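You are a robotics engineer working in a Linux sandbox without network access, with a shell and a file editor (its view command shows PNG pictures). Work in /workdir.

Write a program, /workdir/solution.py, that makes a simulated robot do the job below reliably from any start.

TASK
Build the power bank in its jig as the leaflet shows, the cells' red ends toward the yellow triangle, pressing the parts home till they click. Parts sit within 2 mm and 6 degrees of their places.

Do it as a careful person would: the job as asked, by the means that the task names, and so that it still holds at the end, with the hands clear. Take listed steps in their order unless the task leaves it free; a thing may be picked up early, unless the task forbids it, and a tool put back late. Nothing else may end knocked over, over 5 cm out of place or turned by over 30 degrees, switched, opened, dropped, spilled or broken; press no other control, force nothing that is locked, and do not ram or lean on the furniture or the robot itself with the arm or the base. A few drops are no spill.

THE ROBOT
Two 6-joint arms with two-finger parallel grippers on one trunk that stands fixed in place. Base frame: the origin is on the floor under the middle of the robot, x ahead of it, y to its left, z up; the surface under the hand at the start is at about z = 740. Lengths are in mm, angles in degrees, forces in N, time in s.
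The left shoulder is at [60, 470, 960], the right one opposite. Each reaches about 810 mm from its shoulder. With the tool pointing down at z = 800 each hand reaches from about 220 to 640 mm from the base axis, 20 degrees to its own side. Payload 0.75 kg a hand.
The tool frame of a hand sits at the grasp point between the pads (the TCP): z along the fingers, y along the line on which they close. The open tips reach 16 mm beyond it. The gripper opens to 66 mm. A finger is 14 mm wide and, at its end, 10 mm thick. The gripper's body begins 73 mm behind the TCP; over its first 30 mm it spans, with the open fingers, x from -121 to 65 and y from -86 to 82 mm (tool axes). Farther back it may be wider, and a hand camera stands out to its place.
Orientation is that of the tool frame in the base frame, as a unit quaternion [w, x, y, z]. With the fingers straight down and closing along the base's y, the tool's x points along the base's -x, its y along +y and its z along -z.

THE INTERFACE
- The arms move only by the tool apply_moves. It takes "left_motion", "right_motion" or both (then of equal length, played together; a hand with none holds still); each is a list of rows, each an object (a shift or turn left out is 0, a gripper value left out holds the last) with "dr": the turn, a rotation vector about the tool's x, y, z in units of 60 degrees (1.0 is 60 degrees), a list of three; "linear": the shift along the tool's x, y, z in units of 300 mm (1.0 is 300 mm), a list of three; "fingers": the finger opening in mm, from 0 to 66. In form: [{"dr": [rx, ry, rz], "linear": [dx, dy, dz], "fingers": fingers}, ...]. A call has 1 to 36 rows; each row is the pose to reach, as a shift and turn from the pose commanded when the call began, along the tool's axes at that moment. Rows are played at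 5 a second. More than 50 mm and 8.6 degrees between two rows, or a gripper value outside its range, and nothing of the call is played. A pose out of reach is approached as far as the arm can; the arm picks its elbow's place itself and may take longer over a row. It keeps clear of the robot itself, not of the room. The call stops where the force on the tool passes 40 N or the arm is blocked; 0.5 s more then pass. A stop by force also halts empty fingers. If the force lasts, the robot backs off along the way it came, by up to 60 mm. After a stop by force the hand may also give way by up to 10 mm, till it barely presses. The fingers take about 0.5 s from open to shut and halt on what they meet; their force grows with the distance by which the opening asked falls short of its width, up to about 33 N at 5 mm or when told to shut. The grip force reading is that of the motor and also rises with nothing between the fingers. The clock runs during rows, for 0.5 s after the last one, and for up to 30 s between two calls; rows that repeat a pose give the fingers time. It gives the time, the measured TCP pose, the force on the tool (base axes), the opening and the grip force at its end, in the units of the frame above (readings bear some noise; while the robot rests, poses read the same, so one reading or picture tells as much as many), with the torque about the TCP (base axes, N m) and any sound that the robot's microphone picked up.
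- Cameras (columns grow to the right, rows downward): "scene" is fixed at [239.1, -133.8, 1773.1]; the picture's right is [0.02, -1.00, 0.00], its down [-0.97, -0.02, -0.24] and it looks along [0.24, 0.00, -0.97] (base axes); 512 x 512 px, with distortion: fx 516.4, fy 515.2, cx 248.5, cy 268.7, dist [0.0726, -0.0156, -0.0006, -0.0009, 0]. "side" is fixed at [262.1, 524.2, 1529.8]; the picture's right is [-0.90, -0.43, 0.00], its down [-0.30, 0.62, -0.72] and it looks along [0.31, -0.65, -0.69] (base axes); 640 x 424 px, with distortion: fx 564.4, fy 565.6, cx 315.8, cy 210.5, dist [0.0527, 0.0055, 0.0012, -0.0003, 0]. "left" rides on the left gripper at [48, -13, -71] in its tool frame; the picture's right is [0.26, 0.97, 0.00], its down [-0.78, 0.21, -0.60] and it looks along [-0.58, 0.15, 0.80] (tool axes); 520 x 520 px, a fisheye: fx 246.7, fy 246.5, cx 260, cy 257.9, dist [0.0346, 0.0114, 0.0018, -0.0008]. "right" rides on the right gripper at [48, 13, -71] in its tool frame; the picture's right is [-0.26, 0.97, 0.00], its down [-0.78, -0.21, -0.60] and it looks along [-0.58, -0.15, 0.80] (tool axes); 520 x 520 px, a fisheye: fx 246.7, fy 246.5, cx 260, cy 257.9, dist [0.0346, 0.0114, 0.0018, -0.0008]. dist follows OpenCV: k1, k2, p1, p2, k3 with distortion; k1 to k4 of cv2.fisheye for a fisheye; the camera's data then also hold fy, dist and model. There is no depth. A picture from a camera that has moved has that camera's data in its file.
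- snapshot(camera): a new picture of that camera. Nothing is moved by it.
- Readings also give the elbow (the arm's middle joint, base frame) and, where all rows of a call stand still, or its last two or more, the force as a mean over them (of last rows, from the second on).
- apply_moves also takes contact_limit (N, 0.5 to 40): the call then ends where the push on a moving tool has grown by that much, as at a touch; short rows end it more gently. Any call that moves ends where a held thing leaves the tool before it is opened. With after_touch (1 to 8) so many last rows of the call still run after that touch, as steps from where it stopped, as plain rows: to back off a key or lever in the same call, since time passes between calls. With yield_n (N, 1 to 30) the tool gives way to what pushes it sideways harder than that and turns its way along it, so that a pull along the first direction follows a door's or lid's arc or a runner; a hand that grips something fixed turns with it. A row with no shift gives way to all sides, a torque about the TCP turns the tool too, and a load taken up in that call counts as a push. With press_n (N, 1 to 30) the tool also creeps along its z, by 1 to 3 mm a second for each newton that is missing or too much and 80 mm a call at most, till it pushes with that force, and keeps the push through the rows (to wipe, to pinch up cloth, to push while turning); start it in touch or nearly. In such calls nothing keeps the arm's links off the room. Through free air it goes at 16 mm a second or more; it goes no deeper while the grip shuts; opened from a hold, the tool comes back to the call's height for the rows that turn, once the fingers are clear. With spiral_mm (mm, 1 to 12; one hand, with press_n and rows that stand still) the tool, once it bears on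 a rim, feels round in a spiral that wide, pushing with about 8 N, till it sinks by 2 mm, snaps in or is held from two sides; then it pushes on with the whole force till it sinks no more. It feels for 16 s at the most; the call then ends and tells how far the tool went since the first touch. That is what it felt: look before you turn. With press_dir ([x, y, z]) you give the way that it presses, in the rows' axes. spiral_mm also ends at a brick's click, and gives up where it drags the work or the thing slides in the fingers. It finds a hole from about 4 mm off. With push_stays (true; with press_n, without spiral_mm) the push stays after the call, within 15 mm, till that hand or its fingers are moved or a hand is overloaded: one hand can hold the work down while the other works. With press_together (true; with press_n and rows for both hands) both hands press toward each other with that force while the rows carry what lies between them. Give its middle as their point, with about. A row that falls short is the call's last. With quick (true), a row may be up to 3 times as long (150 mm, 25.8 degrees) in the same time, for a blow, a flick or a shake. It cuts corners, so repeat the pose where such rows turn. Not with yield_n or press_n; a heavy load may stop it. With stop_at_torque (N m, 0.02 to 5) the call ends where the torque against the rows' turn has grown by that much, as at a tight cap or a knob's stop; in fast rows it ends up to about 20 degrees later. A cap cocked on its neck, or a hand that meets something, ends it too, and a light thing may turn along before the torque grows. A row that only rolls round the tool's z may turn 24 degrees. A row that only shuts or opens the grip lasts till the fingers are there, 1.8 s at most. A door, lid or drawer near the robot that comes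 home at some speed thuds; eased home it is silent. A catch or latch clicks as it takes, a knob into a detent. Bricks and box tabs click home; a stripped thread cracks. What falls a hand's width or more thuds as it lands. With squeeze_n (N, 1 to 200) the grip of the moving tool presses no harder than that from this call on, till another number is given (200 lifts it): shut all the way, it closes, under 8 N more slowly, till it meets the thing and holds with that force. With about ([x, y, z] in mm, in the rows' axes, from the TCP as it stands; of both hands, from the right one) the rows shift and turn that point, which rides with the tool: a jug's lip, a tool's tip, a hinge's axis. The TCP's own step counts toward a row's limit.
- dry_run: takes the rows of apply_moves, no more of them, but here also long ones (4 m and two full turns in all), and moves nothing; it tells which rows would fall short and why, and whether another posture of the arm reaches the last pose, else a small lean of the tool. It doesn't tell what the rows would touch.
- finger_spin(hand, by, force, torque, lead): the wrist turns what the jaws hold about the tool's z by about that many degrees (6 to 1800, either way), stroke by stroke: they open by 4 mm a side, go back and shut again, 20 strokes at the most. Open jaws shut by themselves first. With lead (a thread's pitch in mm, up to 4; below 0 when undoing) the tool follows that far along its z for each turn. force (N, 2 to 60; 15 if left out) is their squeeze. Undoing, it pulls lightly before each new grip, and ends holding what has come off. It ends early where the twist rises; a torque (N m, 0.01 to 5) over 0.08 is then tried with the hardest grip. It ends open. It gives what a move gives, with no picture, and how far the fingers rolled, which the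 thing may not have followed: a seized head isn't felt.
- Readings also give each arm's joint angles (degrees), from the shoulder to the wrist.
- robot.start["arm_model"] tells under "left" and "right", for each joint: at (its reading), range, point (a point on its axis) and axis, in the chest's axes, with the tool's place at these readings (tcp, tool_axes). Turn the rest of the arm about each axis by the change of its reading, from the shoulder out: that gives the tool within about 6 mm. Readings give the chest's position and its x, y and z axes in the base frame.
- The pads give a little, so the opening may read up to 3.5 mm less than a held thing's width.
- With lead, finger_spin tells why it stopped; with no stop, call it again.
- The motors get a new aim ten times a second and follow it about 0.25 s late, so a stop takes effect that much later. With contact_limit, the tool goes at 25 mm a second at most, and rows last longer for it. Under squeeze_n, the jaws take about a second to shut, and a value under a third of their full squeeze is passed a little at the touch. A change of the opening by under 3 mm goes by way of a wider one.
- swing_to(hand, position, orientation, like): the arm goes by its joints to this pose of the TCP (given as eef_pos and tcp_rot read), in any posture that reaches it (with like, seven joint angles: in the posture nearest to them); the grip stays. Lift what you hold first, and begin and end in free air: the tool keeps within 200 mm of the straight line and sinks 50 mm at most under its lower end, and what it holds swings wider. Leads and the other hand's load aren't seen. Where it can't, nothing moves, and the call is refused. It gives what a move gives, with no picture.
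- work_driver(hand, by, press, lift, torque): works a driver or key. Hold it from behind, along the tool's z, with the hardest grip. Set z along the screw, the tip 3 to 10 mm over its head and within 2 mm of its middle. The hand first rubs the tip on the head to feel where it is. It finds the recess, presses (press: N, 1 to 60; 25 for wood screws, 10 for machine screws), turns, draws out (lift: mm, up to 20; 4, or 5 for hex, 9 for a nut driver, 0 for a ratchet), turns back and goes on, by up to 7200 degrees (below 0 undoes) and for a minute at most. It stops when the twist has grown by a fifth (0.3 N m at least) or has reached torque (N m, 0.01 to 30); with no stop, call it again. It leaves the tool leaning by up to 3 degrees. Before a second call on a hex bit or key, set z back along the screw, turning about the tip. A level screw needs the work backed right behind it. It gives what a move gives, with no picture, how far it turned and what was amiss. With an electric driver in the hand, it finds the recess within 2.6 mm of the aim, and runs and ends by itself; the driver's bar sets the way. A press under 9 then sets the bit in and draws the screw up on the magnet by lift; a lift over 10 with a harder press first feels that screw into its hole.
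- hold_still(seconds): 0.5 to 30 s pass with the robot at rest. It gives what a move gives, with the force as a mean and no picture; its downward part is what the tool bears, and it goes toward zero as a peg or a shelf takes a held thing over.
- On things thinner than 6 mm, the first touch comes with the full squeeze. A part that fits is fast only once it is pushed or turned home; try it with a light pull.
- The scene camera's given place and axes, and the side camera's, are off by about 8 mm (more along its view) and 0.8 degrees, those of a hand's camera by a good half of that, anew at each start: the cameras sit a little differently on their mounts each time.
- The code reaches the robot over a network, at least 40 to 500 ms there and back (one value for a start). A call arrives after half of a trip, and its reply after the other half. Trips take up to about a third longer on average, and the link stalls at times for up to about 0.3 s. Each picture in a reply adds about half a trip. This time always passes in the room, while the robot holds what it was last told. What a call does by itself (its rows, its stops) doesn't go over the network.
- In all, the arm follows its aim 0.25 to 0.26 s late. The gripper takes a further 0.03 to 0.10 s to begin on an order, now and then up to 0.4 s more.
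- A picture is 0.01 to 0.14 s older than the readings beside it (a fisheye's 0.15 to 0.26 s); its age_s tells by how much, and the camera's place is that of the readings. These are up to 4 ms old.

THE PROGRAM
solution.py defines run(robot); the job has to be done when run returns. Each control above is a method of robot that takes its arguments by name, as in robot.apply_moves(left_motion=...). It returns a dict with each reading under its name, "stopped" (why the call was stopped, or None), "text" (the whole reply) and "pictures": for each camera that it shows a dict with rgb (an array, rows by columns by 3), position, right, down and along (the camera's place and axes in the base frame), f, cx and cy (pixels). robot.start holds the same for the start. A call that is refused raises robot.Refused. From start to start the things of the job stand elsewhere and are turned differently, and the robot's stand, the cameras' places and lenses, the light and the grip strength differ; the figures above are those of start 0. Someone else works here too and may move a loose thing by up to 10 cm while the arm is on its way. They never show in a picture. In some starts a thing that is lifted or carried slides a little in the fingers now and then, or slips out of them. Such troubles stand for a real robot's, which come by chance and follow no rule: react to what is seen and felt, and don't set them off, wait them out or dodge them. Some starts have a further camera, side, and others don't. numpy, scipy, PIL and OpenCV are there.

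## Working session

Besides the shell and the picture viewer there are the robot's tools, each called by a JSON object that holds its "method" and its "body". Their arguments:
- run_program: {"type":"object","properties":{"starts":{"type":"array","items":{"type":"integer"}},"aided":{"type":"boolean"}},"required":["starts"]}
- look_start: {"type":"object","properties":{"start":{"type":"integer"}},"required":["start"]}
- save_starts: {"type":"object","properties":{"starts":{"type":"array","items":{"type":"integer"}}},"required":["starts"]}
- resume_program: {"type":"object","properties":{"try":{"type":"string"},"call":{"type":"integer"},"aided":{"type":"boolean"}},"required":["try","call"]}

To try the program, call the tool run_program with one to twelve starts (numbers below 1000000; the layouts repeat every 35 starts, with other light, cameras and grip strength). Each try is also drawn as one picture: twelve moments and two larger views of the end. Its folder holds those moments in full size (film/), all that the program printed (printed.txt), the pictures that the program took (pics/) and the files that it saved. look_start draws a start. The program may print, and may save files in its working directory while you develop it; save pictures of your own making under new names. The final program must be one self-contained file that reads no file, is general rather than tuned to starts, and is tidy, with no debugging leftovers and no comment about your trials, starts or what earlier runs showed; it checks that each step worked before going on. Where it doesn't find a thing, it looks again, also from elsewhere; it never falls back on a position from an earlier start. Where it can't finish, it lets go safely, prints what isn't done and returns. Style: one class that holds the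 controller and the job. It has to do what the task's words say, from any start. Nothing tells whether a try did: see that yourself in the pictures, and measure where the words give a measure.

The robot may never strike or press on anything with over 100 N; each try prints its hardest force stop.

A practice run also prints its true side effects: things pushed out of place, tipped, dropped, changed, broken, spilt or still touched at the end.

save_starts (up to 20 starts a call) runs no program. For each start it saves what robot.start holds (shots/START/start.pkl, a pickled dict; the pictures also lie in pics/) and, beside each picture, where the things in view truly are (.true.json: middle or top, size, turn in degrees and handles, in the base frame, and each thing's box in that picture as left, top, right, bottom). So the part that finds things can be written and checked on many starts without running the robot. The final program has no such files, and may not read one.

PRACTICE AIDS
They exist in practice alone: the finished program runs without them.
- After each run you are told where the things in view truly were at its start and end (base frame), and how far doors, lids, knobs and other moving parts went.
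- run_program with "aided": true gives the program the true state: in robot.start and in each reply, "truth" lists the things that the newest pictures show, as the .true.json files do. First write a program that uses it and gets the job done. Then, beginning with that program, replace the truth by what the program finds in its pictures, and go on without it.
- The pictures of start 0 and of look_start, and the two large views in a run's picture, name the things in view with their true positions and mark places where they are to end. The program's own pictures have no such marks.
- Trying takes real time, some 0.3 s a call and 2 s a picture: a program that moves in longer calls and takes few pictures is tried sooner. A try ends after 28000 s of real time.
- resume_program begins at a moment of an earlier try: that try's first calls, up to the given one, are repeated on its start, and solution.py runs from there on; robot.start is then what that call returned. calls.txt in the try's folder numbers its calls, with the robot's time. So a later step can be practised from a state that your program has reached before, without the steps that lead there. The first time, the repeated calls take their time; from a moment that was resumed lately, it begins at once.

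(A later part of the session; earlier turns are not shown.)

```bash
cd /workdir; cat src/a_head.py src/f_grips.py src/g_search.py
```

```text
"""Builds the power bank in its jig.

Every part is described by a few convex solids. Their edges are fitted to the
pictures of the hand cameras, which gives the place of a part, its seat in the
fingers and the place of the jig. The same fits calibrate the arms. The joints'
friction is compensated in joint space.

Lengths are in mm; poses are 4 x 4 matrices; angles are in radians unless a
function says otherwise.
"""
from contextlib import suppress
from itertools import product
from types import SimpleNamespace as Record

import cv2
import numpy as np
from scipy.optimize import linprog
from scipy.spatial import ConvexHull

cv2.setNumThreads(1)

DEG = np.pi / 180
UP = np.array([0.0, 0.0, 1.0])
TABLE = 740.0


# ---------------------------------------------------------------- rigid poses

def shift(x=0.0, y=0.0, z=0.0):
    pose = np.eye(4)
    pose[:3, 3] = x, y, z
    return pose


def twist(step):
    """The pose that turns by the rotation vector step[3:] and shifts by step[:3]."""
    pose = shift(*step[:3])
    pose[:3, :3] = cv2.Rodrigues(np.array(step[3:], float))[0]
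    return pose


def turn(x=0.0, y=0.0, z=0.0):
    """The pose that turns by a rotation vector given in degrees."""
    return twist([0, 0, 0, x * DEG, y * DEG, z * DEG])


def untwist(pose):
    rot = pose[:3, :3]
    axis = np.array([rot[2, 1] - rot[1, 2], rot[0, 2] - rot[2, 0], rot[1, 0] - rot[0, 1]]) / 2
    sine, cosine = np.linalg.norm(axis), (np.trace(rot) - 1) / 2
    if cosine < -0.99:
        return np.r_[pose[:3, 3], cv2.Rodrigues(rot)[0].ravel()]
    return np.r_[pose[:3, 3], axis * np.arctan2(sine, cosine) / max(sine, 1e-12)]


def inverse(pose):
    result = np.eye(4)
    result[:3, :3] = pose[:3, :3].T
    result[:3, 3] = -pose[:3, :3].T @ pose[:3, 3]
    return result


def apply(pose, points):
    return np.asarray(points, float) @ pose[:3, :3].T + pose[:3, 3]


def unit(vectors):
    return vectors / np.maximum(np.linalg.norm(vectors, axis=-1, keepdims=True), 1e-12)


def heading(pose):
    """The direction of a pose's x axis on the table, in degrees."""
    return np.arctan2(pose[1, 0], pose[0, 0]) / DEG


def spun(pose, yaw):
    """A pose turned about the vertical through its origin by yaw degrees."""
    return shift(*pose[:3, 3]) @ turn(z=yaw) @ shift(*-pose[:3, 3]) @ pose


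def spread(*sigmas):
    """Standard deviations of three shifts in mm and three turns in degrees."""
    return np.array(sigmas, float) * [1, 1, 1, DEG, DEG, DEG]


# ---------------------------------------------------------------------- grips

def skin(corners, spacing):
    """Points all over a solid with eight corners."""
    corners = corners.reshape(2, 2, 2, 3)
    counts = [int(np.linalg.norm(np.diff(corners, axis=axis), axis=-1).max() / spacing) + 2 for axis in range(3)]
    shares = np.array(list(product(*[np.linspace(0, 1, count) for count in counts])))
    shares = shares[((shares == 0) | (shares == 1)).any(1)]
    return np.einsum("in,jn,kn,ijkl->nl", *[np.array([1 - share, share]) for share in shares.T], corners)


WEDGE = np.where(box(0, 1, 0, 1, 0, 1)[:, 2:], box(-1, 9, 0.4, 2, 0, TIP), box(-18.7, 18.9, 4.9, 23.6, -34, 0))
FINGER_SKIN = np.vstack([skin(box(-7, 7, 0, 10, 13, TIP), 1.8), skin(box(-7, 7, 0, 10, -8, 10), 3.6), skin(WEDGE, 5)])
HAND_SKIN = np.vstack([skin(solid, 12) for solid in (
    box(-40, 40, -86, 86, -110, -73), box(30, 65, -33, 33, -100, -62), box(-121, -40, -36, 36, -120, -73),
    box(-22, 29, -61, 61, -73, -38), box(-45, 45, -45, 45, -240, -120))])
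HAND_ENDS = np.array([(-121, 0, -73, 1), (65, 0, -62, 1)])
CORNER, GRAIN = np.array([160.0, -520.0]), 0.5
MARGINS = (0.5, 1.5, 3.5, 8.0)
TRUNK_FRONT, TRUNK_TOP = 189.0, 822.0


def relief_of(bodies):
    """Height maps of bodies and of the robot's trunk, each grown sideways by one of the margins."""
    heights = np.full((1320, 1840), TABLE, np.float32)
    heights[:int((TRUNK_FRONT - CORNER[0]) / GRAIN)] = TRUNK_TOP
    for thing in bodies:
        model, (rot, place) = thing.model, (thing.pose[:3, :3], thing.pose[:3, 3])
        for corners, planes in zip(model.solids, np.split(model.planes, model.starts[1:])):
            corners, normals = apply(thing.pose, corners), planes[:, :3] @ rot.T
            cells = np.round((corners[:, :2] - CORNER) / GRAIN).astype(np.int32)
            low, high = np.clip(cells.min(0), 0, heights.shape), np.clip(cells.max(0) + 1, 0, heights.shape)
            if (high <= low).any() or corners[:, 2].max() <= TABLE:
                continue
            x, y = (CORNER[axis] + GRAIN * np.arange(low[axis], high[axis]) for axis in (0, 1))
            top = np.full(high - low, corners[:, 2].max())
            for normal, offset in zip(normals, planes[:, 3] - normals @ place):
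                if normal[2] > 0.1:
                    top = np.minimum(top, -(offset + normal[0] * x[:, None] + normal[1] * y) / normal[2])
            covered = cv2.fillConvexPoly(np.zeros(top.shape, np.uint8), cv2.convexHull((cells - low)[:, ::-1].copy()), 1)
            window = heights[low[0]:high[0], low[1]:high[1]]
            np.maximum(window, top * covered, out=window, casting="unsafe")
    return [cv2.dilate(heights, np.ones((int(2 * margin / GRAIN) + 1,) * 2, np.uint8)) for margin in MARGINS]


def height_at(heights, points):
    cells = np.clip(((points[..., :2] - CORNER) / GRAIN + 0.5).astype(int), 0, np.array(heights.shape) - 1)
    return heights[cells[..., 0], cells[..., 1]]


def overlap(maps, points):
    """For each height map, how far the points must rise to be above it."""
    cells = np.clip(((points[:, :2] - CORNER) / GRAIN + 0.5).astype(int), 0, np.array(maps[0].shape) - 1)
    return np.array([(heights[cells[:, 0], cells[:, 1]] - points[:, 2]).max() for heights in maps])


def finger_overlap(relief, tool, gap):
    fingers = FINGER_SKIN + (0, gap / 2, 0)
    return overlap(relief[:3], apply(tool, np.vstack([fingers, fingers * (1, -1, 1)])))


def hand_overlap(relief, tool):
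    return overlap(relief[3:], apply(tool, HAND_SKIN))[0] + 4


def apart(sort, first, second):
    """How far the corners of a kind of part lie apart in two poses, on the level and in height."""
    corners = apply(first, sort.model.corners)
    gaps = np.array([np.abs(apply(second @ twin, sort.model.corners) - corners) for twin in sort.twins])
    gaps = gaps[(gaps ** 2).sum((1, 2)).argmin()]
    return np.hypot(gaps[:, 0], gaps[:, 1]).max(), gaps[:, 2].max()


def same_room(model, first, second):
    """Whether a model takes up about the same room in two poses, whichever way round it is."""
    both = np.array([apply(inverse(one) @ other, model.points) for one, other in ((first, second), (second, first))])
    return np.maximum(model.low - both, both - model.high).max() < 3


def lies_level(pose):
    return np.abs(pose[2, :3]).max() > np.cos(1.5 * DEG)


def keeping_level(pose, sigma):
    """The spread of a fit in which a part that lies level is expected to stay so."""
    return np.minimum(sigma, spread(99, 99, 99, 0.2, 0.2, 99)) if lies_level(pose) else sigma


def standing(model, pose, level):
    """A pose raised or lowered so that the model stands on a level."""
    return shift(z=level - apply(pose, model.points)[:, 2].min()) @ pose


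def leaning(model, pose, relief):
    """The pose in which a model comes to rest when it is lowered onto a relief."""
    points = apply(pose, skin(model.corners, 3))
    points = points[points[:, 2] < points[:, 2].min() + 1]
    levers = np.c_[np.ones(len(points)), points[:, :2] - pose[:2, 3]]
    rise, along, across = linprog([1, 0, 0], -levers, points[:, 2] - height_at(relief[0], points),
                                  bounds=[(None, None), (-0.5, 0.5), (-0.5, 0.5)]).x
    return shift(*pose[:3, 3]) @ twist([0, 0, rise, across, -along, 0]) @ shift(*-pose[:3, 3]) @ pose


def grips(width, yaw, point, depth, cost=0.0, corner=0, pitches=(0, 8, 16, 24, 32, 40, 47)):
    """Ways to pinch a part at a point, which the pads cover by depth.

    With yaw 0 the fingers close along the part's y. Leaning pads meet the point with
    their middle, or with their lower or upper corner if corner is 1 or -1.
    """
    found = []
    for flip, pitch in product((0, 180), sorted({sign * pitch for pitch in pitches for sign in (1, -1)})):
        touch = np.array([np.sign(-pitch) * (6.5 - depth) * corner, 0, TIP - depth])
        pose = shift(*point) @ turn(z=yaw + flip) @ DOWN @ turn(y=pitch) @ shift(*-touch)
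        found.append(Record(pose=pose, width=width, touch=touch, cost=cost))
    return found


def in_stances(stances, ways):
    """Grips that are given for a part as it lies in each of some stances."""
    return [Record(**dict(vars(way), pose=inverse(stance) @ way.pose)) for stance in stances for way in ways]


def tilting_grips(width, height, depth, corner):
    """Grips that lean so far that they can stand a part up or lay it down, from its top or its bottom."""
    return in_stances(FLAT, grips(width, 0, (0, 0, height), depth, 4, corner, (40, 45, 50, 56)))


def long_grips(width, places, height, depth, scale, cost=0, corner=0):
    """Grips across a long part; those far from its middle cost more."""
    return [way for x in places for way in grips(width, 0, (x, 0, height), depth, cost + (x / scale) ** 2, corner)]


def kind(model, colour, ways, stances, press=None, **traits):
    """A kind of part, with its grips, the ways in which it can lie and the point at which it is pressed home.

    twins are turns that make no difference to it; alike is a turn that does, but cannot be seen.
    It meets the rim of its seat at rim above it and lies at rest above it till it is pressed;
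    it is taken out again if it lies beside or above its seat by more than leeway.
    It is held with squeeze and pressed with force at the most. A load on a delicate part
    levers the charge board out of its catch.
    """
    usual = dict(twins=np.eye(4)[None], alike=None, rim=0.0, rest=1.0, leeway=(4, 14), squeeze=15, force=20,
                 delicate=False)
    return Record(model=model, colour=colour, grips=ways, stances=stances, press=press, **{**usual, **traits})


FLAT = (np.eye(4), turn(x=180))
ON_SIDE = (turn(y=90), turn(y=-90))
CELL_GRIPS = (long_grips(18, (0, 10, -10, 20, -20), 0, 2.5, 12) + long_grips(18, (0, 18, -18), 0, 1.2, 12, 6, 1))
BOARD_GRIPS = grips(40, 0, (0, 0, -1.7), 0.9, 0, 1) + grips(22, 90, (0, 0, -1.7), 0.9, 1, 1)
INDICATOR_GRIPS = (grips(20, 0, (0, 0, 2), 2.2, 0, 1) + grips(12, 90, (0, 0, 2), 2.2, 0, 1)
                   + tilting_grips(20, 2.6, 1.2, 0))
BUTTON_GRIPS = (grips(9, 0, (0, 0, 5), 2.2, 0, 1) + grips(9, 0, (0, 0, 6), 1.7, 4, 1, (0, 12, 24))
                + tilting_grips(9, 4, 2.2, -1)
                + in_stances(ON_SIDE[:1], grips(9, 0, (0, 0, 0), 2, 1, 1) + grips(15, 90, (0, 0, 0.5), 2, 1, 1)))
PANEL_GRIPS = ([way for y in (0, 6, -6) for way in grips(6, 90, (0, y, 7), 2.2, abs(y) / 6)]
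               + grips(38.7, 0, (0, 0, 6), 2.5, 3, 1) + tilting_grips(38.7, 6, 1.2, -1)
               + in_stances(ON_SIDE, grips(18.6, 90, (0, 0, 0.8), 2, 1, 1) + grips(38.7, 0, (0, 0, 0), 1.3, 3, 1)))
WINDOW_GRIPS = grips(17, 90, (0, 0, 0.9), 1.3, 0, 1) + grips(25, 0, (0, 0, 0.9), 1.3, 0, 1)
LOWER_SHELL_GRIPS = long_grips(47.8, (0, -25, -50), -1, 4, 25) + long_grips(47.8, (0, -25, 25), 2.5, 2, 25, 4)
UPPER_SHELL_GRIPS = long_grips(47.8, (0, -20, -40), 0.5, 3.5, 11) + long_grips(47.8, (0,), 3, 2, 11, 4)
KINDS = {
    "lower shell": kind(LOWER_SHELL, RUST, LOWER_SHELL_GRIPS, FLAT, rim=7.1, rest=0, leeway=(2, 2), squeeze=25),
    "cell": kind(CELL, GREEN, CELL_GRIPS, FLAT[:1], (0, 0, 9), rest=7, force=24,
                 twins=np.array([turn(x=roll) for roll in (0, 8, -8, 16, -16, 22, -22, 28, -28, 33, -33)])),
    "charge board": kind(CHARGE_BOARD, NAVY, BOARD_GRIPS, FLAT, (0, 5, -0.6)),
    "indicator": kind(INDICATOR, (135, 138, 140), INDICATOR_GRIPS, FLAT + ON_SIDE, (0, -3.5, 4.3), alike=turn(z=180),
                      force=16, delicate=True),
    "button": kind(BUTTON, BLACK, BUTTON_GRIPS, FLAT + ON_SIDE[:1], (0, 1.5, 7.5), alike=turn(x=180), force=13,
                   delicate=True, twins=np.array([turn(z=yaw) for yaw in range(0, 360, 30)])),
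    "torch panel": kind(TORCH_PANEL, WHITE, PANEL_GRIPS, FLAT + ON_SIDE, (0, 0, 9.3), alike=turn(x=180), rim=9.7, rest=2),
    "port panel": kind(PORT_PANEL, BLACK, PANEL_GRIPS, FLAT + ON_SIDE, (0, 0, 9.3), rim=9.7, rest=2),
    "upper shell": kind(UPPER_SHELL, ORANGE, UPPER_SHELL_GRIPS, FLAT, (0, 0, 5.4), rim=9.4, rest=2, leeway=(2.5, 4.2),
                        squeeze=25),
    "window": kind(WINDOW, BLACK, WINDOW_GRIPS, FLAT, (0, 0, 1.5), alike=turn(z=180))}

# The leaflet's steps: each part with the place of its middle above the lower shell's underside.
STEPS = (("lower shell", 0, 0, 6.7), ("cell", -23.1, 11, 11), ("cell", 45.4, 11, 11), ("cell", -23.1, -11, 11),
         ("cell", 45.4, -11, 11), ("charge board", -69.2, 0, 10.2), ("indicator", -69.2, 6.85, 14.1),
         ("button", -69.2, -12, 16.8), ("torch panel", 84.7, 0, 11.3), ("port panel", -84.7, 0, 11.3),
         ("upper shell", 0, 0, 16.6), ("window", -69.2, 6.85, 23.3))
BED = 19.4

# What is tried in turn when a part has popped out: a part to lift a little, so that its catch or
# that of the charge board can take again, and a part to press.
REMEDIES = ((None, "port panel"), (None, "torch panel"), (None, "port panel"), (None, "torch panel"),
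            ("port panel", "port panel"), ("torch panel", "torch panel"), (None, "button"),
            ("button", "indicator"), ("indicator", "indicator"), (None, "button"))

# Where the parts board has stands for parts.
STANDS = {"lower shell": (-52, 108), "upper shell": (-52, 28), "charge board": (100, 108), "indicator": (100, 50),
          "window": (100, -40)}


def stand_of(name):
    return shift(*STANDS[name], CRADLES.high[2] - KINDS[name].model.low[2])


# --------------------------------------------------------------------- search

def level_grid(pose, length, width, grain):
    """Points that cover a rectangle around a pose, row by row along its x."""
    x, y = np.meshgrid(np.arange(-length / 2, length / 2, grain), np.arange(-width / 2, width / 2, grain), indexing="ij")
    return apply(pose, np.stack([x, y, 0 * x], -1))


def rendered(bodies, origin, grid):
    """The colours that bodies show from an origin toward a grid of points, and which body shows them."""
    _, colours, owners, _ = cast(bodies, origin, unit(grid - origin).reshape(-1, 3))
    return colours.reshape(grid.shape).astype(np.float32), owners.reshape(grid.shape[:2])


def spot_fixture(view, bodies):
    """The pose on the table in which bodies given about the origin best match a picture, and how well."""
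    length, width, _ = 2 * bodies[0].model.high + 32
    patch = level_grid(np.eye(4), length, width, 4)
    pattern = rendered(bodies + [body(DESK, shift(-700, 0, -TABLE))], 1e4 * UP, patch)[0] @ OPPONENT.T
    tones, best = cv2.GaussianBlur(view.tones, None, 0.8), (0.0, None)
    for yaw in range(0, 360, 4):
        grid = level_grid(shift(450, 0, TABLE + 10) @ turn(z=yaw), 860, 860, 4)
        scores = cv2.matchTemplate(sample(tones, project(view, grid)), pattern, cv2.TM_CCOEFF_NORMED)
        cell = np.unravel_index(scores.argmax(), scores.shape)
        if scores[cell] > best[0]:
            best = scores[cell], shift(*grid[cell][:2], TABLE) @ turn(z=yaw) @ shift(*-patch[0, 0])
    return best


def unhidden(view):
    """The mask of a picture's pixels that are not taken up by the fingers."""
    mask = view.usable.copy()
    for finger in view.fingers:
        for corners in finger.model.solids:
            between = (corners[:, None] + corners).reshape(-1, 3) / 2
            cv2.fillConvexPoly(mask, cv2.convexHull(project(view, apply(finger.pose, between)).astype(np.int32)), 0)
    return cv2.erode(mask, np.ones((9, 9), np.uint8))


def rough_fit(view, bodies):
    """The motion that lays the colours of bodies, and of the table around them, on a picture."""
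    origin, mask = view.pose[:3, 3], unhidden(view).astype(np.float32)
    grid = np.vstack([level_grid(thing.pose, *(2 * thing.model.high[:2] + 50), 6).reshape(-1, 3) for thing in bodies[:2]])
    rays = unit(grid - origin)
    depth, colours, *_ = cast(bodies, origin, rays)
    points, expected = origin + depth[:, None] * rays, colours @ OPPONENT.T
    weights = (100 / depth) ** 2
    handle = shift(*np.average(points, 0, weights))
    tones = cv2.GaussianBlur(view.tones, None, 1.5)

    def likeness(step):
        pixels = project(view, apply(handle @ twist(step) @ inverse(handle), points))[None]
        share = weights * sample(mask, pixels)[0] + 1e-9
        first, second = (values - np.average(values, 0, share) for values in (sample(tones, pixels)[0], expected))
        return share @ (first * second).sum(1) / np.sqrt(share @ (first ** 2).sum(1) * (share @ (second ** 2).sum(1)) + 1e-9)

    step = max((np.array([x, y, 0, 0, 0, 0.0]) for x, y in product(range(-36, 37, 12), repeat=2)), key=likeness)
    best = likeness(step)
    for size in (6, 6, 6, 3, 3, 3, 3, 1.5, 1.5, 1.5, 1.5, 0.7, 0.7, 0.7):
        for change in np.vstack([np.eye(6), -np.eye(6)]) * size * spread(1, 1, 1, 0.4, 0.4, 0.4):
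            score = likeness(step + change)
            if score > best:
                step, best = step + change, score
    return handle @ twist(step) @ inverse(handle)


def plan_view(view, scenery, grid):
    """A picture laid on a level grid, in the models' light, beside what the known things would show there."""
    def showing(*models):
        return np.isin(owners, [index for index, thing in enumerate(scenery) if any(thing.model is m for m in models)])

    expected, owners = rendered(scenery, view.pose[:3, 3], grid)
    pixels = project(view, grid)
    seen = sample(view.rgb, pixels).astype(np.float32)
    visible = (sample(unhidden(view), pixels, cv2.INTER_NEAREST) > 0) & (owners >= 0)
    ratio, tray = seen / np.maximum(expected, 1), visible & showing(TRAY)
    wood = visible & showing(DESK) & (seen[..., 0] > 1.2 * seen[..., 2]) & (seen[..., 0] > seen[..., 1])
    gain = np.median(ratio[wood if wood.sum() > 500 else visible], 0) if visible.any() else np.ones(3, np.float32)
    if tray.sum() > 500:
        expected[tray] *= np.median(ratio[tray], 0) / gain
    barred = showing(*[thing.model for thing in scenery if thing.barred])
    return Record(seen=seen / gain, expected=expected, visible=visible & ~barred, ground=showing(DESK, TRAY), grid=grid,
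                  origin=view.pose[:3, 3], novelty=sample(view.novelty, pixels))


def evidence(plan, colour):
    """How far each point of a plan view has changed toward a colour, from 0 to 1."""
    change, toward = (plan.seen - plan.expected) @ OPPONENT.T, (np.float32(colour) - plan.expected) @ OPPONENT.T
    size = np.maximum(np.linalg.norm(toward, axis=-1), 30)
    share = (change * toward).sum(-1) / size ** 2
    aside = np.linalg.norm(change - share[..., None] * toward, axis=-1) / size
    return np.clip(np.minimum(share, 1.1) - 0.8 * aside, 0, 1) * plan.visible


def regions(mask, closing, area):
    """The convex outlines of the large regions of a mask."""
    mask = cv2.morphologyEx(mask.astype(np.uint8), cv2.MORPH_OPEN, np.ones((3, 3), np.uint8))
    mask = cv2.morphologyEx(mask, cv2.MORPH_CLOSE, np.ones((closing, closing), np.uint8))
    contours = cv2.findContours(mask, cv2.RETR_EXTERNAL, cv2.CHAIN_APPROX_SIMPLE)[0]
    return [cv2.convexHull(contour) for contour in contours if cv2.contourArea(contour) > area]


def prism(corners, bottom, top):
    return np.array([(x, y, z) for x, y in corners for z in (bottom, top)])


def obstacles_in(plan):
    """The board of another job with its load, and the leaflets, which lean back from their front edges."""
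    def corners_of(contour):
        return plan.grid[tuple(cv2.approxPolyDP(contour, 2, True)[:, 0, ::-1].T)][:, :2]

    found, board = [], np.zeros(plan.ground.shape, np.uint8)
    bare = cv2.erode(plan.ground.astype(np.uint8), np.ones((7, 7), np.uint8)) > 0
    blue = regions((evidence(plan, BLUE) > 0.6) & (plan.seen[..., 2] > 1.15 * plan.seen[..., 0]) & bare, 9, 1200)
    if blue:
        rim = cv2.boxPoints(cv2.minAreaRect(np.vstack(blue)))
        cv2.fillConvexPoly(board, rim.astype(np.int32), 1)
        for size, height in ((1, 5), (13, 25)):
            for outer in regions(cv2.erode(board, np.ones((size, size), np.uint8)), 1, 100):
                found.append(body(shape((BLUE, prism(corners_of(outer), TABLE, TABLE + height))), np.eye(4), True))
    for contour in regions((evidence(plan, PAPER) > 0.4) & (board == 0) & bare, 5, 1200):
        corners = corners_of(contour)
        sides = np.roll(corners, -1, 0) - corners
        backs = unit(np.stack([-sides[:, 1], sides[:, 0]], 1))
        backs *= np.sign(((corners.mean(0) - corners) * backs).sum(1))[:, None]
        front = (np.linalg.norm(sides, axis=1) * backs[:, 0] ** 3).argmax()
        edge = np.array([corners[front], corners[front] + sides[front]])
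        solid = np.vstack([prism(edge, TABLE, TABLE + 2), prism(edge + 175 * backs[front], TABLE, TABLE + 245)])
        found.append(body(shape((PAPER, solid)), np.eye(4), True))
    return found


def candidates(plan, sort, count):
    """The likeliest places of a kind of part in a plan view, each turned along its longest side."""
    grain = np.linalg.norm(plan.grid[1, 0] - plan.grid[0, 0])
    signs = evidence(plan, sort.colour) * plan.novelty * (0.5 + 0.5 * cv2.erode(plan.ground.astype(np.float32), np.ones((3, 3))))
    length, width = np.sort(sort.model.high[:2] - sort.model.low[:2])[::-1] / grain
    reach = int(length / 2 + 9 / grain)
    x, y = np.indices((2 * reach + 1,) * 2) - reach
    scores = []
    for yaw in np.arange(0, 180, 10) * DEG:
        along, across = np.abs(x * np.cos(yaw) + y * np.sin(yaw)), np.abs(y * np.cos(yaw) - x * np.sin(yaw))
        beyond = np.maximum(along - length / 2, across - width / 2) * grain
        inside, around = beyond < 0, (beyond > 2) & (beyond < 8)
        scores.append(cv2.filter2D(signs, -1, inside / inside.sum() - around / around.sum()))
    yaws = 10 * np.argmax(scores, 0) - 90 * (sort.model.high[1] > sort.model.high[0])
    scores, found = np.max(scores, 0), []
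    for _ in range(count):
        cell = np.unravel_index(scores.argmax(), scores.shape)
        if scores[cell] > 0.06:
            found.append(Record(pose=shift(*plan.grid[cell]) @ turn(z=yaws[cell]), score=scores[cell]))
        scores[np.linalg.norm(plan.grid - plan.grid[cell], axis=-1) < max(length * grain * 0.6, 14)] = 0
    return found


def red_end_first(views, pose):
    """A cell's pose without any roll, turned end for end if the pictures show the red end behind."""
    redness = 0.0
    for view in views:
        toward = (view.pose[:3, 3] - pose[:3, 3]) @ pose[:3, :3] * (0, 1, 1)
        ends = apply(pose, np.array([[(side * x, 0, 0) for x in range(26, 32)] for side in (1, -1)]) + 9 * unit(toward))
        pixels = project(view, ends)
        if sample(unhidden(view), pixels, cv2.INTER_NEAREST).all():
            red, green, _ = np.moveaxis(sample(view.rgb, pixels) + 1.0, -1, 0)
            redness += np.median(np.log(red / green), 1) @ (1, -1)
    pose = pose @ turn(x=-np.arctan2(pose[2, 1], pose[2, 2]) / DEG)
    return pose @ turn(z=180) if redness < -0.5 else pose


def placings(plan, sort, margin):
    """The poses on a plan view's level in which a kind of part best explains its colours.

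    They are sought up to margin cells from the middle of the view.
    """
    seen, ground = plan.seen @ OPPONENT.T, plan.expected @ OPPONENT.T
    unexplained = np.minimum(((seen - ground) ** 2).sum(-1), ((np.float32(sort.colour) @ OPPONENT.T - ground) ** 2).sum(-1))
    visible = plan.visible.astype(np.float32)
    layers = np.dstack([seen, unexplained - (seen ** 2).sum(-1)]).astype(np.float32) * visible[..., None]
    patch, middle, found = plan.grid[margin:-margin, margin:-margin], plan.grid.mean((0, 1)), []
    for stance in sort.stances:
        scores, poses = [], []
        for yaw in range(0, 360, 10):
            pose = standing(sort.model, shift(*middle) @ turn(z=yaw) @ stance, middle[2])
            colours, owners = rendered([body(sort.model, pose)], plan.origin, patch)
            tones = colours @ OPPONENT.T
            match = (cv2.matchTemplate(layers, np.dstack([2 * tones, owners >= 0]).astype(np.float32), cv2.TM_CCORR)
                     - cv2.matchTemplate(visible, (tones ** 2).sum(-1), cv2.TM_CCORR))
            cell = np.unravel_index(match.argmax(), match.shape)
            scores.append(match[cell])
            poses.append(shift(*(plan.grid[cell] - patch[0, 0])) @ pose)
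        before, after = np.roll(scores, 1), np.roll(scores, -1)
        peaks = np.flatnonzero((scores >= before) & (scores >= after))
        for index in sorted(peaks, key=lambda peak: -scores[peak])[:2]:
            yaw = 5 * (after - before)[index] / max(2 * scores[index] - (before + after)[index], 1e-6)
            found.append((scores[index], spun(poses[index], yaw)))
    best = max(score for score, _ in found)
    return [pose for score, pose in found if score >= best - 0.6 * abs(best)]
```

```bash
cd /workdir; cat src/h_control.py src/j_plan.py
```

```text
# ------------------------------------------------------------ controller and job

CALIBRATION_SPREAD = np.r_[1.5, 2, 2, 2.5, 2.5, 2.5, 1, 1, 1, 4, 4, 4, 0.6, 0.6, 0.6]
STATE_SPREAD = np.r_[CALIBRATION_SPREAD, CALIBRATION_SPREAD, 20, 20, 3, 20, 20, 3]
CRUISE = 835.0
MIDDLE = np.array([400.0, -100.0])
DETOUR_COST = 4.0
SURE_MATCH, GOOD_MATCH, POOR_MATCH = 0.65, 0.52, 0.35
LEAST_MERIT, HIGH_MERIT = 8.0, 32.0
NOTHING = Record(merit=-np.inf, score=0.0, pose=None)

# Where each arm takes the pictures that calibrate it: offsets from the jig or the parts board, and a yaw.
LEFT_STOPS = ((0, -20, 170, 0), (-60, 0, 90, -90), (0, 20, 80, -170), (-80, -60, 130, 70), (40, 0, 80, 0), (-50, 0, 70, -30))
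RIGHT_STOPS = ((-40, -40, 190, 0), (-100, -100, 100, 90), (80, -120, 100, 170), (-100, 60, 130, -70), (60, -60, 90, 0),
               (-120, -120, 80, 30))


def cheapest_route(taking, leaving):
    """The cost and the steps of the cheapest way from place 0 to place 1.

    The arguments hold a cost for each place and each way to hold. A step tells whether
    the part is left or taken, at which place, and in which way.
    """
    rest = np.where(np.arange(len(taking)) == 1, 0, np.inf)
    for _ in range(4):
        onward = (leaving + rest[:, None]).min(0) + DETOUR_COST
        rest = (taking + onward).min(1)
        rest[1] = 0
    steps, place = [], 0
    while place != 1 and np.isfinite(rest[place]):
        way = (taking[place] + onward).argmin()
        goal = (leaving[:, way] + rest).argmin()
        steps, place = steps + [(0, place, way), (1, goal, way)], goal
    return rest[0], steps


def new_step():
    """The record of what happens while one part is built in."""
    return Record(clicked=False, tried=[], presses=0, refusals=0, mishaps=0, nudge=0.0)


def circles(radii, length, phase):
    """Offsets in x, y and yaw by which a part of some length circles about its place."""
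    beats = np.arange(len(radii))
    return radii[:, None] * np.c_[np.cos(0.85 * beats + phase), np.sin(0.85 * beats + phase),
                                  np.sin(0.53 * beats + phase) / length / DEG]


class Mishap(Exception):
    """A step did not go as planned."""


class PowerBankBuilder:
    """Drives the two arms and does the job."""

    def __init__(self, robot):
        self.robot = robot
        self.left, self.right = self.arms = [self.new_arm("left", 1, 0), self.new_arm("right", -1, 15)]
        self.jig = Record(name="jig", model=JIG, pose=None, slots=slice(30, 33))
        self.tray = Record(name="parts board", model=TRAY, pose=None, slots=slice(33, 36))
        self.state, self.covariance = np.zeros(36), np.diag(STATE_SPREAD ** 2)
        self.parts = [Record(name=name, kind=KINDS[name], model=KINDS[name].model, seat=shift(*place), pose=None,
                             last_seen=None, home=None, done=False, doubtful=False, in_hand=None, grip=None)
                      for name, *place in STEPS]
        self.obstacles, self.first_tones = [], {}
        self.calibrated, self.step, self.clicks, self.given_up = False, new_step(), 0, 0
        self.note(robot.start)

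    def new_arm(self, name, side, first_slot):
        start = self.robot.start
        shoulder = np.round(np.add(start["arm_model"][name]["point"][1], start["chest position"]))
        return Record(name=name, side=side, shoulder=shoulder, slots=slice(first_slot, first_slot + 15),
                      command=read_pose(start, name), joints=None, gap=66.0, force=None, held=None, parked=False,
                      lead=np.zeros(6), bias=np.zeros(6))

    # ------------------------------------------------------------------ motion

    def note(self, reply):
        """Takes over the readings of a reply.

        A part clicks home with a snap and comes out again with a pop. The upper shell is let go
        above its catch, so a snap while it is held is that of a part under it.
        """
        heard = str(reply.get("heard"))
        self.clicks += heard.count("snap") - heard.count("pop")
        self.step.clicked |= "snap" in heard and not any(arm.held and arm.held.model is UPPER_SHELL for arm in self.arms)
        for arm in self.arms:
            if arm.name + "_eef_pos" in reply:
                arm.joints = joint_angles(arm.shoulder, read_pose(reply, arm.name))
                arm.gap, arm.force = reply[arm.name + "_finger_gap"], np.array(reply[arm.name + "_force"])
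        return reply

    @property
    def clicked(self):
        return self.step.clicked

    @property
    def loose(self):
        """How many of the parts that were built in have popped out again."""
        return sum(part.done for part in self.parts if part.kind.press) - self.clicks - self.given_up

    def hand(self, arm, joints=None, state=None):
        """Where the tool truly is."""
        joints = arm.joints if joints is None else joints
        calibration = (self.state if state is None else state)[arm.slots]
        return tool_pose(arm.shoulder, joints + joint_errors(calibration, joints))

    def holder(self, part):
        return next((arm for arm in self.arms if arm.held is part), None)

    def solve(self, arm, pose):
        """The motor angles that truly bring the tool to a pose."""
        links = joint_angles(arm.shoulder, pose)
        calibration = self.state[arm.slots]
        return links - joint_errors(calibration, links - joint_errors(calibration, links))

    def reaches(self, arm, pose):
        return within_reach(self.solve(arm, pose))

    def aim(self, arm, joints):
        """The command under which the motors come to rest at these angles."""
        return joints + droop(joints) + FRICTION * arm.lead + arm.bias

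    def synchronise(self, arm):
        """Gives the arm an absolute command, from which the relative ones are reckoned."""
        arm.lead, arm.bias = np.zeros(6), np.zeros(6)
        arm.command = tool_pose(arm.shoulder, self.aim(arm, arm.joints))
        try:
            self.note(self.robot.swing_to(hand=arm.name, position=arm.command[:3, 3].tolist(),
                                          orientation=quaternion(arm.command)))
        except self.robot.Refused:
            pass

    def play(self, arm, aims, gap=None, **options):
        """Commands the motors through a list of joint angles."""
        path = [arm.command]
        for aim in aims:
            last = path[-1]
            step = untwist(inverse(last) @ tool_pose(arm.shoulder, aim))
            count = int(max(np.linalg.norm(step[:3]) / 46, np.linalg.norm(step[3:]) / DEG / 8)) + 1
            path += [last @ twist(step * (index + 1) / count) for index in range(count)]
        for begin in range(1, len(path), 20):
            poses = path[begin:begin + 20]
            steps = [untwist(inverse(arm.command) @ pose) for pose in poses]
            rows = [dict(linear=(step[:3] / 300).tolist(), dr=(step[3:] / DEG / 60).tolist()) for step in steps]
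            if gap is not None:
                rows = [dict(row, fingers=float(gap)) for row in rows]
            reply = self.note(self.robot.apply_moves(**{arm.name + "_motion": rows}, **options))
            arm.command = poses[-1]
            if reply["stopped"]:
                arm.command = read_pose(reply, arm.name)
                raise Mishap(f"the {arm.name} arm was stopped: {reply['stopped']}")

    def glide(self, arm, path, gap=None, free=True, holds=2, start=None):
        """Follows joint angles, leading each motor by its friction; coming down in free air, it learns what is missing."""
        aims, last = [], arm.joints if start is None else start
        falling = np.diff([self.hand(arm, joints)[2, 3] for joints in ([last] + path)[-2:]]) < 0
        for joints in path:
            arm.lead = np.clip(arm.lead + (joints - last) / 0.005, -1, 1)
            aims.append(self.aim(arm, joints))
            last = joints
        self.play(arm, aims + aims[-1:] * holds, gap)
        if free and falling:
            arm.bias = arm.bias + 0.45 * np.clip(last - arm.joints, -3, 3)
            if np.abs(arm.bias).max() > 1.8:
                self.synchronise(arm)

    def line(self, arm, start, goal, stride):
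        """Joint angles along which the tool goes straight, while its roll joint turns evenly."""
        first, last = self.hand(arm, start), self.hand(arm, goal)
        lean = np.arccos(np.clip(first[:3, 2] @ last[:3, 2], -1, 1)) / DEG
        swing = np.abs(goal - start)[[0, 3, 5]].sum() + lean
        count = int(np.ceil(max(np.linalg.norm((last - first)[:3, 3]) / stride, swing / 6.5, 1)))
        path = []
        for share in np.arange(1, count + 1) / count:
            pose = self.hand(arm, start + share * (goal - start))
            pose[:3, 3] = (first + share * (last - first))[:3, 3]
            joints = self.solve(arm, pose)
            path.append(joints if joints[2] > min(start[2], goal[2]) - 3 else start + share * (goal - start))
        return path

    def move(self, arm, *poses, stride=35.0, gap=None, free=True):
        path, start = [], arm.joints
        for pose in poses:
            path += self.line(arm, start, self.solve(arm, pose), stride)
            start = path[-1]
        self.glide(arm, path, gap, free)

    def swing_in(self, arm, pose, point, rise=5.0, free=True):
        """Comes down on a pose slowly, rocking about a point of the tool so that no joint sticks."""
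        pivot = shift(*apply(pose, point)) @ turn(z=self.solve(arm, pose)[0])
        start = self.solve(arm, shift(z=rise) @ pivot @ turn(x=1.1, y=-1.1) @ inverse(pivot) @ pose)
        path = self.line(arm, arm.joints, start, 3.0) + self.line(arm, start, self.solve(arm, pose), rise / 7.5)
        self.glide(arm, path, free=free, holds=3)

    def miss(self, arm, pose, point):
        """How far a point of the tool is from where a pose has it."""
        return apply(self.hand(arm), point) - apply(pose, point)

    def settle(self, arm, pose, point, tolerance, tries=6):
        """Swings in until a point of the tool is in its place; tells how far off it is left.

        A held part that has come down too far may be about to click, and is not lifted again.
        """
        for _ in range(tries):
            miss = self.miss(arm, pose, point)
            sunk = arm.held and miss[2] < -2 and np.hypot(*miss[:2]) < 1.3
            if self.clicked or sunk or np.linalg.norm(miss * (1, 1, 0.6)) < tolerance:
                break
            self.swing_in(arm, pose, point)
            tolerance *= 1.15
        return self.miss(arm, pose, point)

    def above(self, arm, pose):
        """A pose at cruising height over another, drawn in toward the shoulder as far as needed."""
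        inward = unit((arm.shoulder - pose[:3, 3]) * (1, 1, 0))
        for step in range(0, 120, 10):
            raised = shift(*(step * inward + UP * max(CRUISE - pose[2, 3], 0))) @ pose
            if self.reaches(arm, raised):
                break
        return raised

    def way_out(self, arm, pose):
        """The poses that lead up from a pose, and back from the leaflets to where the hand can turn."""
        raised = self.above(arm, pose)
        limit = min([thing.model.low[0] - 100 for thing in self.obstacles if thing.model.high[2] > CRUISE], default=np.inf)
        drawn = shift(min(limit - raised[0, 3], 0)) @ raised
        return [raised, drawn] if raised[0, 3] > limit + 5 and self.reaches(arm, drawn) else [raised]

    def travel(self, arm, pose, gap=None):
        """Goes up, across and down to a pose."""
        here = self.hand(arm)
        if np.hypot(*(pose - here)[:2, 3]) < 15 and np.linalg.norm(untwist(inverse(here) @ pose)[3:]) < 10 * DEG:
            self.move(arm, pose, stride=12, gap=gap)
        else:
            self.move(arm, *self.way_out(arm, here), *self.way_out(arm, pose)[::-1], pose, stride=30, gap=gap)

    def park(self, arm):
        if not arm.parked:
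            self.travel(arm, shift(300, arm.side * 600, 900) @ DOWN)
            arm.parked = True

    def take_turn(self, arm):
        """Gets the other arm out of the way."""
        self.park(self.right if arm is self.left else self.left)
        arm.parked = False

    def set_gap(self, arm, gap, **options):
        self.play(arm, [joint_angles(arm.shoulder, arm.command)] * 3, gap, **options)

    def wrist_turns(self, arm, joints, point, offsets):
        """The turns of the wrist joints that give a point of the tool offsets in x, y and yaw.

        The wrist follows small orders to which the larger joints stick.
        """
        tools = [self.hand(arm, joints + step) for step in np.eye(7, 6)[3:] * 0.01]
        places = np.array([[*apply(tool, point)[:2], untwist(tool @ inverse(tools[3]))[5] / DEG] for tool in tools])
        return np.array(offsets) @ np.linalg.inv((places[:3] - places[3]) / 0.01) @ np.eye(6)[3:]

    def wiggle(self, arm, pose, point, length, phase):
        """Feels for an opening: a point of the tool circles ever wider about its place in a pose, and sinks by 3 mm."""
        radii = np.r_[np.linspace(0, 3, 26), 2, 1, 0]
        miss = np.r_[self.miss(arm, pose, point)[:2], untwist(self.hand(arm) @ inverse(pose))[5] / DEG]
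        path = np.array([self.solve(arm, shift(z=-depth) @ pose) for depth in np.linspace(0, 3, len(radii))])
        start = np.r_[self.solve(arm, shift(z=0.1) @ pose)[:3], arm.joints[3:]]
        path += self.wrist_turns(arm, path[0], point, circles(radii, length, phase) - miss)
        self.glide(arm, list(path), free=False, start=start)

    def push(self, arm, pose, point, force):
        """Bears down with a point of the tool, which the wrist keeps over the place that a pose gives it."""
        turns = self.wrist_turns(arm, arm.joints, point, [*np.clip(-self.miss(arm, pose, point)[:2], -2.5, 2.5), 0])
        heights = np.array([apply(self.hand(arm, arm.joints + step), point)[2] for step in np.eye(7, 6) * 0.01])
        wind = (heights[6] - heights[:6]) * force / (0.01 * DEG) / STIFFNESS
        arm.lead = np.clip(np.r_[wind[:3], turns[3:]] / 0.1, -1, 1)
        start, goal = joint_angles(arm.shoulder, arm.command), self.aim(arm, arm.joints + turns) + wind
        self.play(arm, [start + (goal - start) * share for share in (0.3, 0.6, 0.8, 1, 1, 1)])

    def bear_down(self, arm, pose, point, most):
        """Pushes harder and harder, till a part clicks home or the tool has sunk far below a pose."""
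        for force in np.linspace(0, most, 7)[1:]:
            if not self.clicked and self.miss(arm, pose, point)[2] > -8:
                self.push(arm, pose, point, force)

    # ---------------------------------------------------------------- planning

    def relief_around(self, part):
        """Height maps of what is around a part: with room above delicate parts, and with the ground as high as it lies."""
        bodies = self.scenery(part) + [body(other.model, shift(z=2.3) @ other.pose) for other in self.parts
                                       if other.done and other.kind.delicate and other is not part]
        relief, points = relief_of(bodies), apply(part.pose, skin(part.model.corners, 4))
        if points[:, 2].min() < TABLE + 12 and overlap(relief[:1], points)[0] < -1.5:
            relief = relief_of(bodies + [body(MAT, shift(*part.pose[:2, 3], points[:, 2].min()))])
        return relief

    def strain(self, arm, tools):
        """What tool poses cost for their lean; endless where the arm cannot work."""
        shape_, tools = tools.shape[:-2], tools.reshape(-1, 4, 4)
        lean = np.arccos(np.clip(-tools[:, 2, 2], -1, 1)) / DEG
        clear = ((tools[:, 2] @ HAND_ENDS.T).min(1) > TABLE + 4) & (tools[:, 0, 3] > TRUNK_FRONT + 18)
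        chosen = np.flatnonzero((lean < 52) & clear)
        farther = tools[chosen]
        farther[:, :2, 3] += 7 * unit(farther[:, :2, 3] - arm.shoulder[:2])
        joints = self.solve(arm, farther)
        usable = within_reach(joints) & self.reaches(arm, shift(z=40) @ tools[chosen])
        costs = np.full(len(tools), np.inf)
        costs[chosen[usable]] = ((lean[chosen] / 12) ** 2 + np.maximum(np.abs(joints[:, 5]) - 140, 0) / 10)[usable]
        return costs.reshape(shape_)

    def doubt(self, arm, tool):
        """What a tool pose costs for being like those that have been tried in this step already."""
        gaps = [np.abs(pose - tool)[:3] / (0.5, 0.5, 0.5, 12) for other, pose in self.step.tried if other is arm]
        return sum(4 / (1 + (gap ** 2).sum()) for gap in gaps)

    def hold(self, arm, grip, poses, strains, relief, rest=None):
        """The cheapest way to have a part in a grip: which of its twin poses, the opening and the height.

        In its seat, where it will lie at rest above its pose, the part may be let go from higher up.
        """
        seating = rest is not None
        best = Record(cost=np.inf)
        for index in np.argsort(strains):
            if strains[index] >= best.cost:
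                break
            tool = poses[index] @ grip.pose
            bulk, shut = hand_overlap(relief, tool), finger_overlap(relief, tool, grip.width)
            burden = strains[index] + self.doubt(arm, tool)
            for play, cost in ((10, 0), (6, 0.3), (2.5, 0.8)) if seating else ((16, 0), (9, 0.7), (4, 2.5)):
                gap = min(grip.width + play, 66)
                depths = np.maximum(finger_overlap(relief, tool, gap), shut)
                if seating:
                    rise = max(depths[0] + 0.3, bulk, 0)
                    cost += burden + 0.4 * rise + 1.5 * max(rise - rest - 3.5, 0) if rise < 15 else np.inf
                else:
                    rise = 0
                    cost += burden + np.clip(depths + 0.3, 0, 1) @ (12, 3, 1) if bulk < 0 else np.inf
                    cost += np.inf if depths[0] > 1.5 else 0
                if cost < best.cost:
                    best = Record(cost=cost, arm=arm, grip=grip, pose=poses[index], gap=gap, rise=rise, seating=seating)
        return best

    def free_spots(self, part, relief, stances):
        """Poses in which a part can be set down on level ground between the arms."""
        heights, model = relief[2][::4, ::4], part.model
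        x, y = CORNER[:, None, None] + 4 * GRAIN * np.indices(heights.shape)
        room = sum(cv2.distanceTransform((np.abs(heights - level) < 0.3).astype(np.uint8), cv2.DIST_L2, 5)
                   for level in (TABLE, TABLE + 5)) * 4 * GRAIN
        room = np.minimum(room, x - self.tray.pose[0, 3] + TRAY.high[0])
        beyond = np.max([np.hypot(x - arm.shoulder[0], y - arm.shoulder[1]) for arm in self.arms], 0) - 575
        cost = np.where(room > 7, (np.maximum(beyond, 0) / 40) ** 2 + np.maximum(25 - room, 0) / 6, np.inf)
        foot, spots = skin(model.corners, 2.5), []
        for index in range(14):
            cell = np.unravel_index(cost.argmin(), cost.shape)
            cost[np.hypot(x - x[cell], y - y[cell]) < (16 if index < 8 else 70)] = np.inf
            for stance, yaw in product(stances, range(0, 360, 30)):
                pose = standing(model, shift(x[cell], y[cell]) @ turn(z=yaw) @ stance, heights[cell])
                points = apply(pose, foot)
                if height_at(relief[2], points).max() - 0.3 < heights[cell] < height_at(relief[0], points).min() + 0.3:
                    spots.append(pose)
        return spots

    def route(self, part, spots, relief):
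        """The cost and the first two holds of the cheapest way to a part's seat, by way of any of some spots.

        The costs of taking the part at each place, and of leaving it there, begin as bounds
        and are worked out only where the cheapest route leads.
        """
        sort, holder = part.kind, self.holder(part)
        grips_ = sort.grips + [part.grip] * bool(holder)
        ways, places = list(product(self.arms, grips_)), [part.pose, self.seat_of(part)] + spots
        tilts = (0, 9, -9) if len(sort.stances) > 2 else (0,)
        twins, upright = np.vstack([sort.twins @ turn(y=tilt) for tilt in tilts]), len(sort.twins)
        tools = twins @ np.array([grip.pose for grip in grips_])[:, None]
        strains = np.array([np.vstack([self.strain(arm, place @ tools) for arm in self.arms]) for place in places])
        strains[1] *= 2
        strains[..., upright:] += 6
        strains[:2, :, upright:] = np.inf
        shares = np.array([grip.cost / 2 for _, grip in ways])
        costs = np.array([strains[..., :upright].min(2), strains.min(2)]) + shares
        costs[0, 1] = costs[1, 0] = np.inf
        holds = {}
        if holder:
            way = (1 + (holder is self.right)) * len(grips_) - 1
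            costs[0, 0], holds[0, 0, way] = np.where(np.arange(len(ways)) == way, 0, np.inf), None
        for _ in range(1500):
            total, steps = cheapest_route(*costs)
            fresh = [step for step in steps if step not in holds]
            if not fresh:
                return Record(cost=total, holds=[holds[step] for step in steps[:2]],
                              least=costs[0, 0].min() + costs[1, 1].min() + DETOUR_COST)
            for leaving, place, way in fresh:
                count = len(twins) if leaving else upright
                hold = self.hold(*ways[way], places[place] @ twins, strains[place, way, :count], relief,
                                 sort.rest if place == 1 else None)
                hold.place = places[place]
                holds[leaving, place, way], costs[leaving, place, way] = hold, hold.cost + shares[way]
        return Record(cost=np.inf, holds=[], least=np.inf)

    def plan(self, part):
        """The holds at both ends of a part's next move: to its seat, or to a spot from which it is seated better."""
        relief = self.relief_around(part)
        best = self.route(part, [], relief)
        if not best.cost < best.least + DETOUR_COST:
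            stances = part.kind.stances if part.pose[2, 2] < 0.7 and len(part.kind.stances) > 2 else part.kind.stances[:1]
            best = min(best, self.route(part, self.free_spots(part, relief, stances), relief), key=lambda route: route.cost)
        return best.holds

    def turning_hold(self, part):
        """A hold askew across a part that cannot be taken as it lies; closing the fingers turns it."""
        model, relief, best = part.model, self.relief_around(part), Record(cost=np.inf)
        length = int(np.argmax(model.high - model.low))
        along = shift(*part.pose[:3, 3]) @ turn(z=np.arctan2(part.pose[1, length], part.pose[0, length]) / DEG)
        extent = np.ptp(apply(inverse(along) @ part.pose, model.corners), axis=0)
        for skew, place in product((25, -25, 40, -40, 55, -55), (0, 0.25, -0.25)):
            width = extent[1] / np.cos(skew * DEG) + 14 * np.tan(abs(skew) * DEG)
            if width > 61:
                continue
            for grip in grips(width, skew, (place * extent[0], 0, 0), min(extent[2] / 3.6, 5), corner=1):
                grip.pose = inverse(part.pose) @ along @ grip.pose
                for arm in self.arms:
                    hold = self.hold(arm, grip, part.pose[None], self.strain(arm, part.pose @ grip.pose[None]), relief)
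                    hold.cost += abs(skew) / 20 + 8 * abs(place)
                    best = min(best, hold, key=lambda option: option.cost)
        if np.isinf(best.cost):
            raise Mishap(f"the {part.name} lies where the hands cannot take it")
        return best

    def easiest_hold(self, part, pose, relief):
        """The cheapest way to take a part in a pose."""
        poses, best = pose @ part.kind.twins, Record(cost=np.inf)
        for arm, grip in product(self.arms, part.kind.grips):
            if grip.cost < best.cost:
                hold = self.hold(arm, grip, poses, self.strain(arm, poses @ grip.pose), relief)
                hold.cost += grip.cost
                best = min(best, hold, key=lambda option: option.cost)
        return best

    def choose_among_equals(self, part):
        """Lets a step use that one of the loose parts of its kind which is easiest to take."""
        equals = [other for other in self.parts if other.kind is part.kind and not other.done and other.pose is not None]
        if len(equals) > 1:
            other = min(equals, key=lambda one: self.easiest_hold(one, one.pose, self.relief_around(one)).cost)
            part.pose, other.pose, part.last_seen, other.last_seen = other.pose, part.pose, other.last_seen, part.last_seen

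    def fingertip(self, ways, pose, relief):
        """Of some ways to touch a part in a pose with shut fingers, the best one and the arm for it."""
        tools = pose @ [way.pose for way in ways]
        clutter = np.array([np.clip(finger_overlap(relief, tool, 0) + 0.3, 0, 1) @ (60, 12, 2)
                            + 1000 * (hand_overlap(relief, tool) > 0) + way.cost for tool, way in zip(tools, ways)])
        costs = np.array([self.strain(arm, tools) + clutter + 2 * arm.parked + [self.doubt(arm, tool) for tool in tools]
                          + np.abs(self.solve(arm, tools)[:, 5] - arm.joints[5]) / 200 for arm in self.arms])
        side, index = np.unravel_index(costs.argmin(), costs.shape)
        return Record(cost=costs.min(), arm=self.arms[side], pose=tools[index], touch=ways[index].touch)
```

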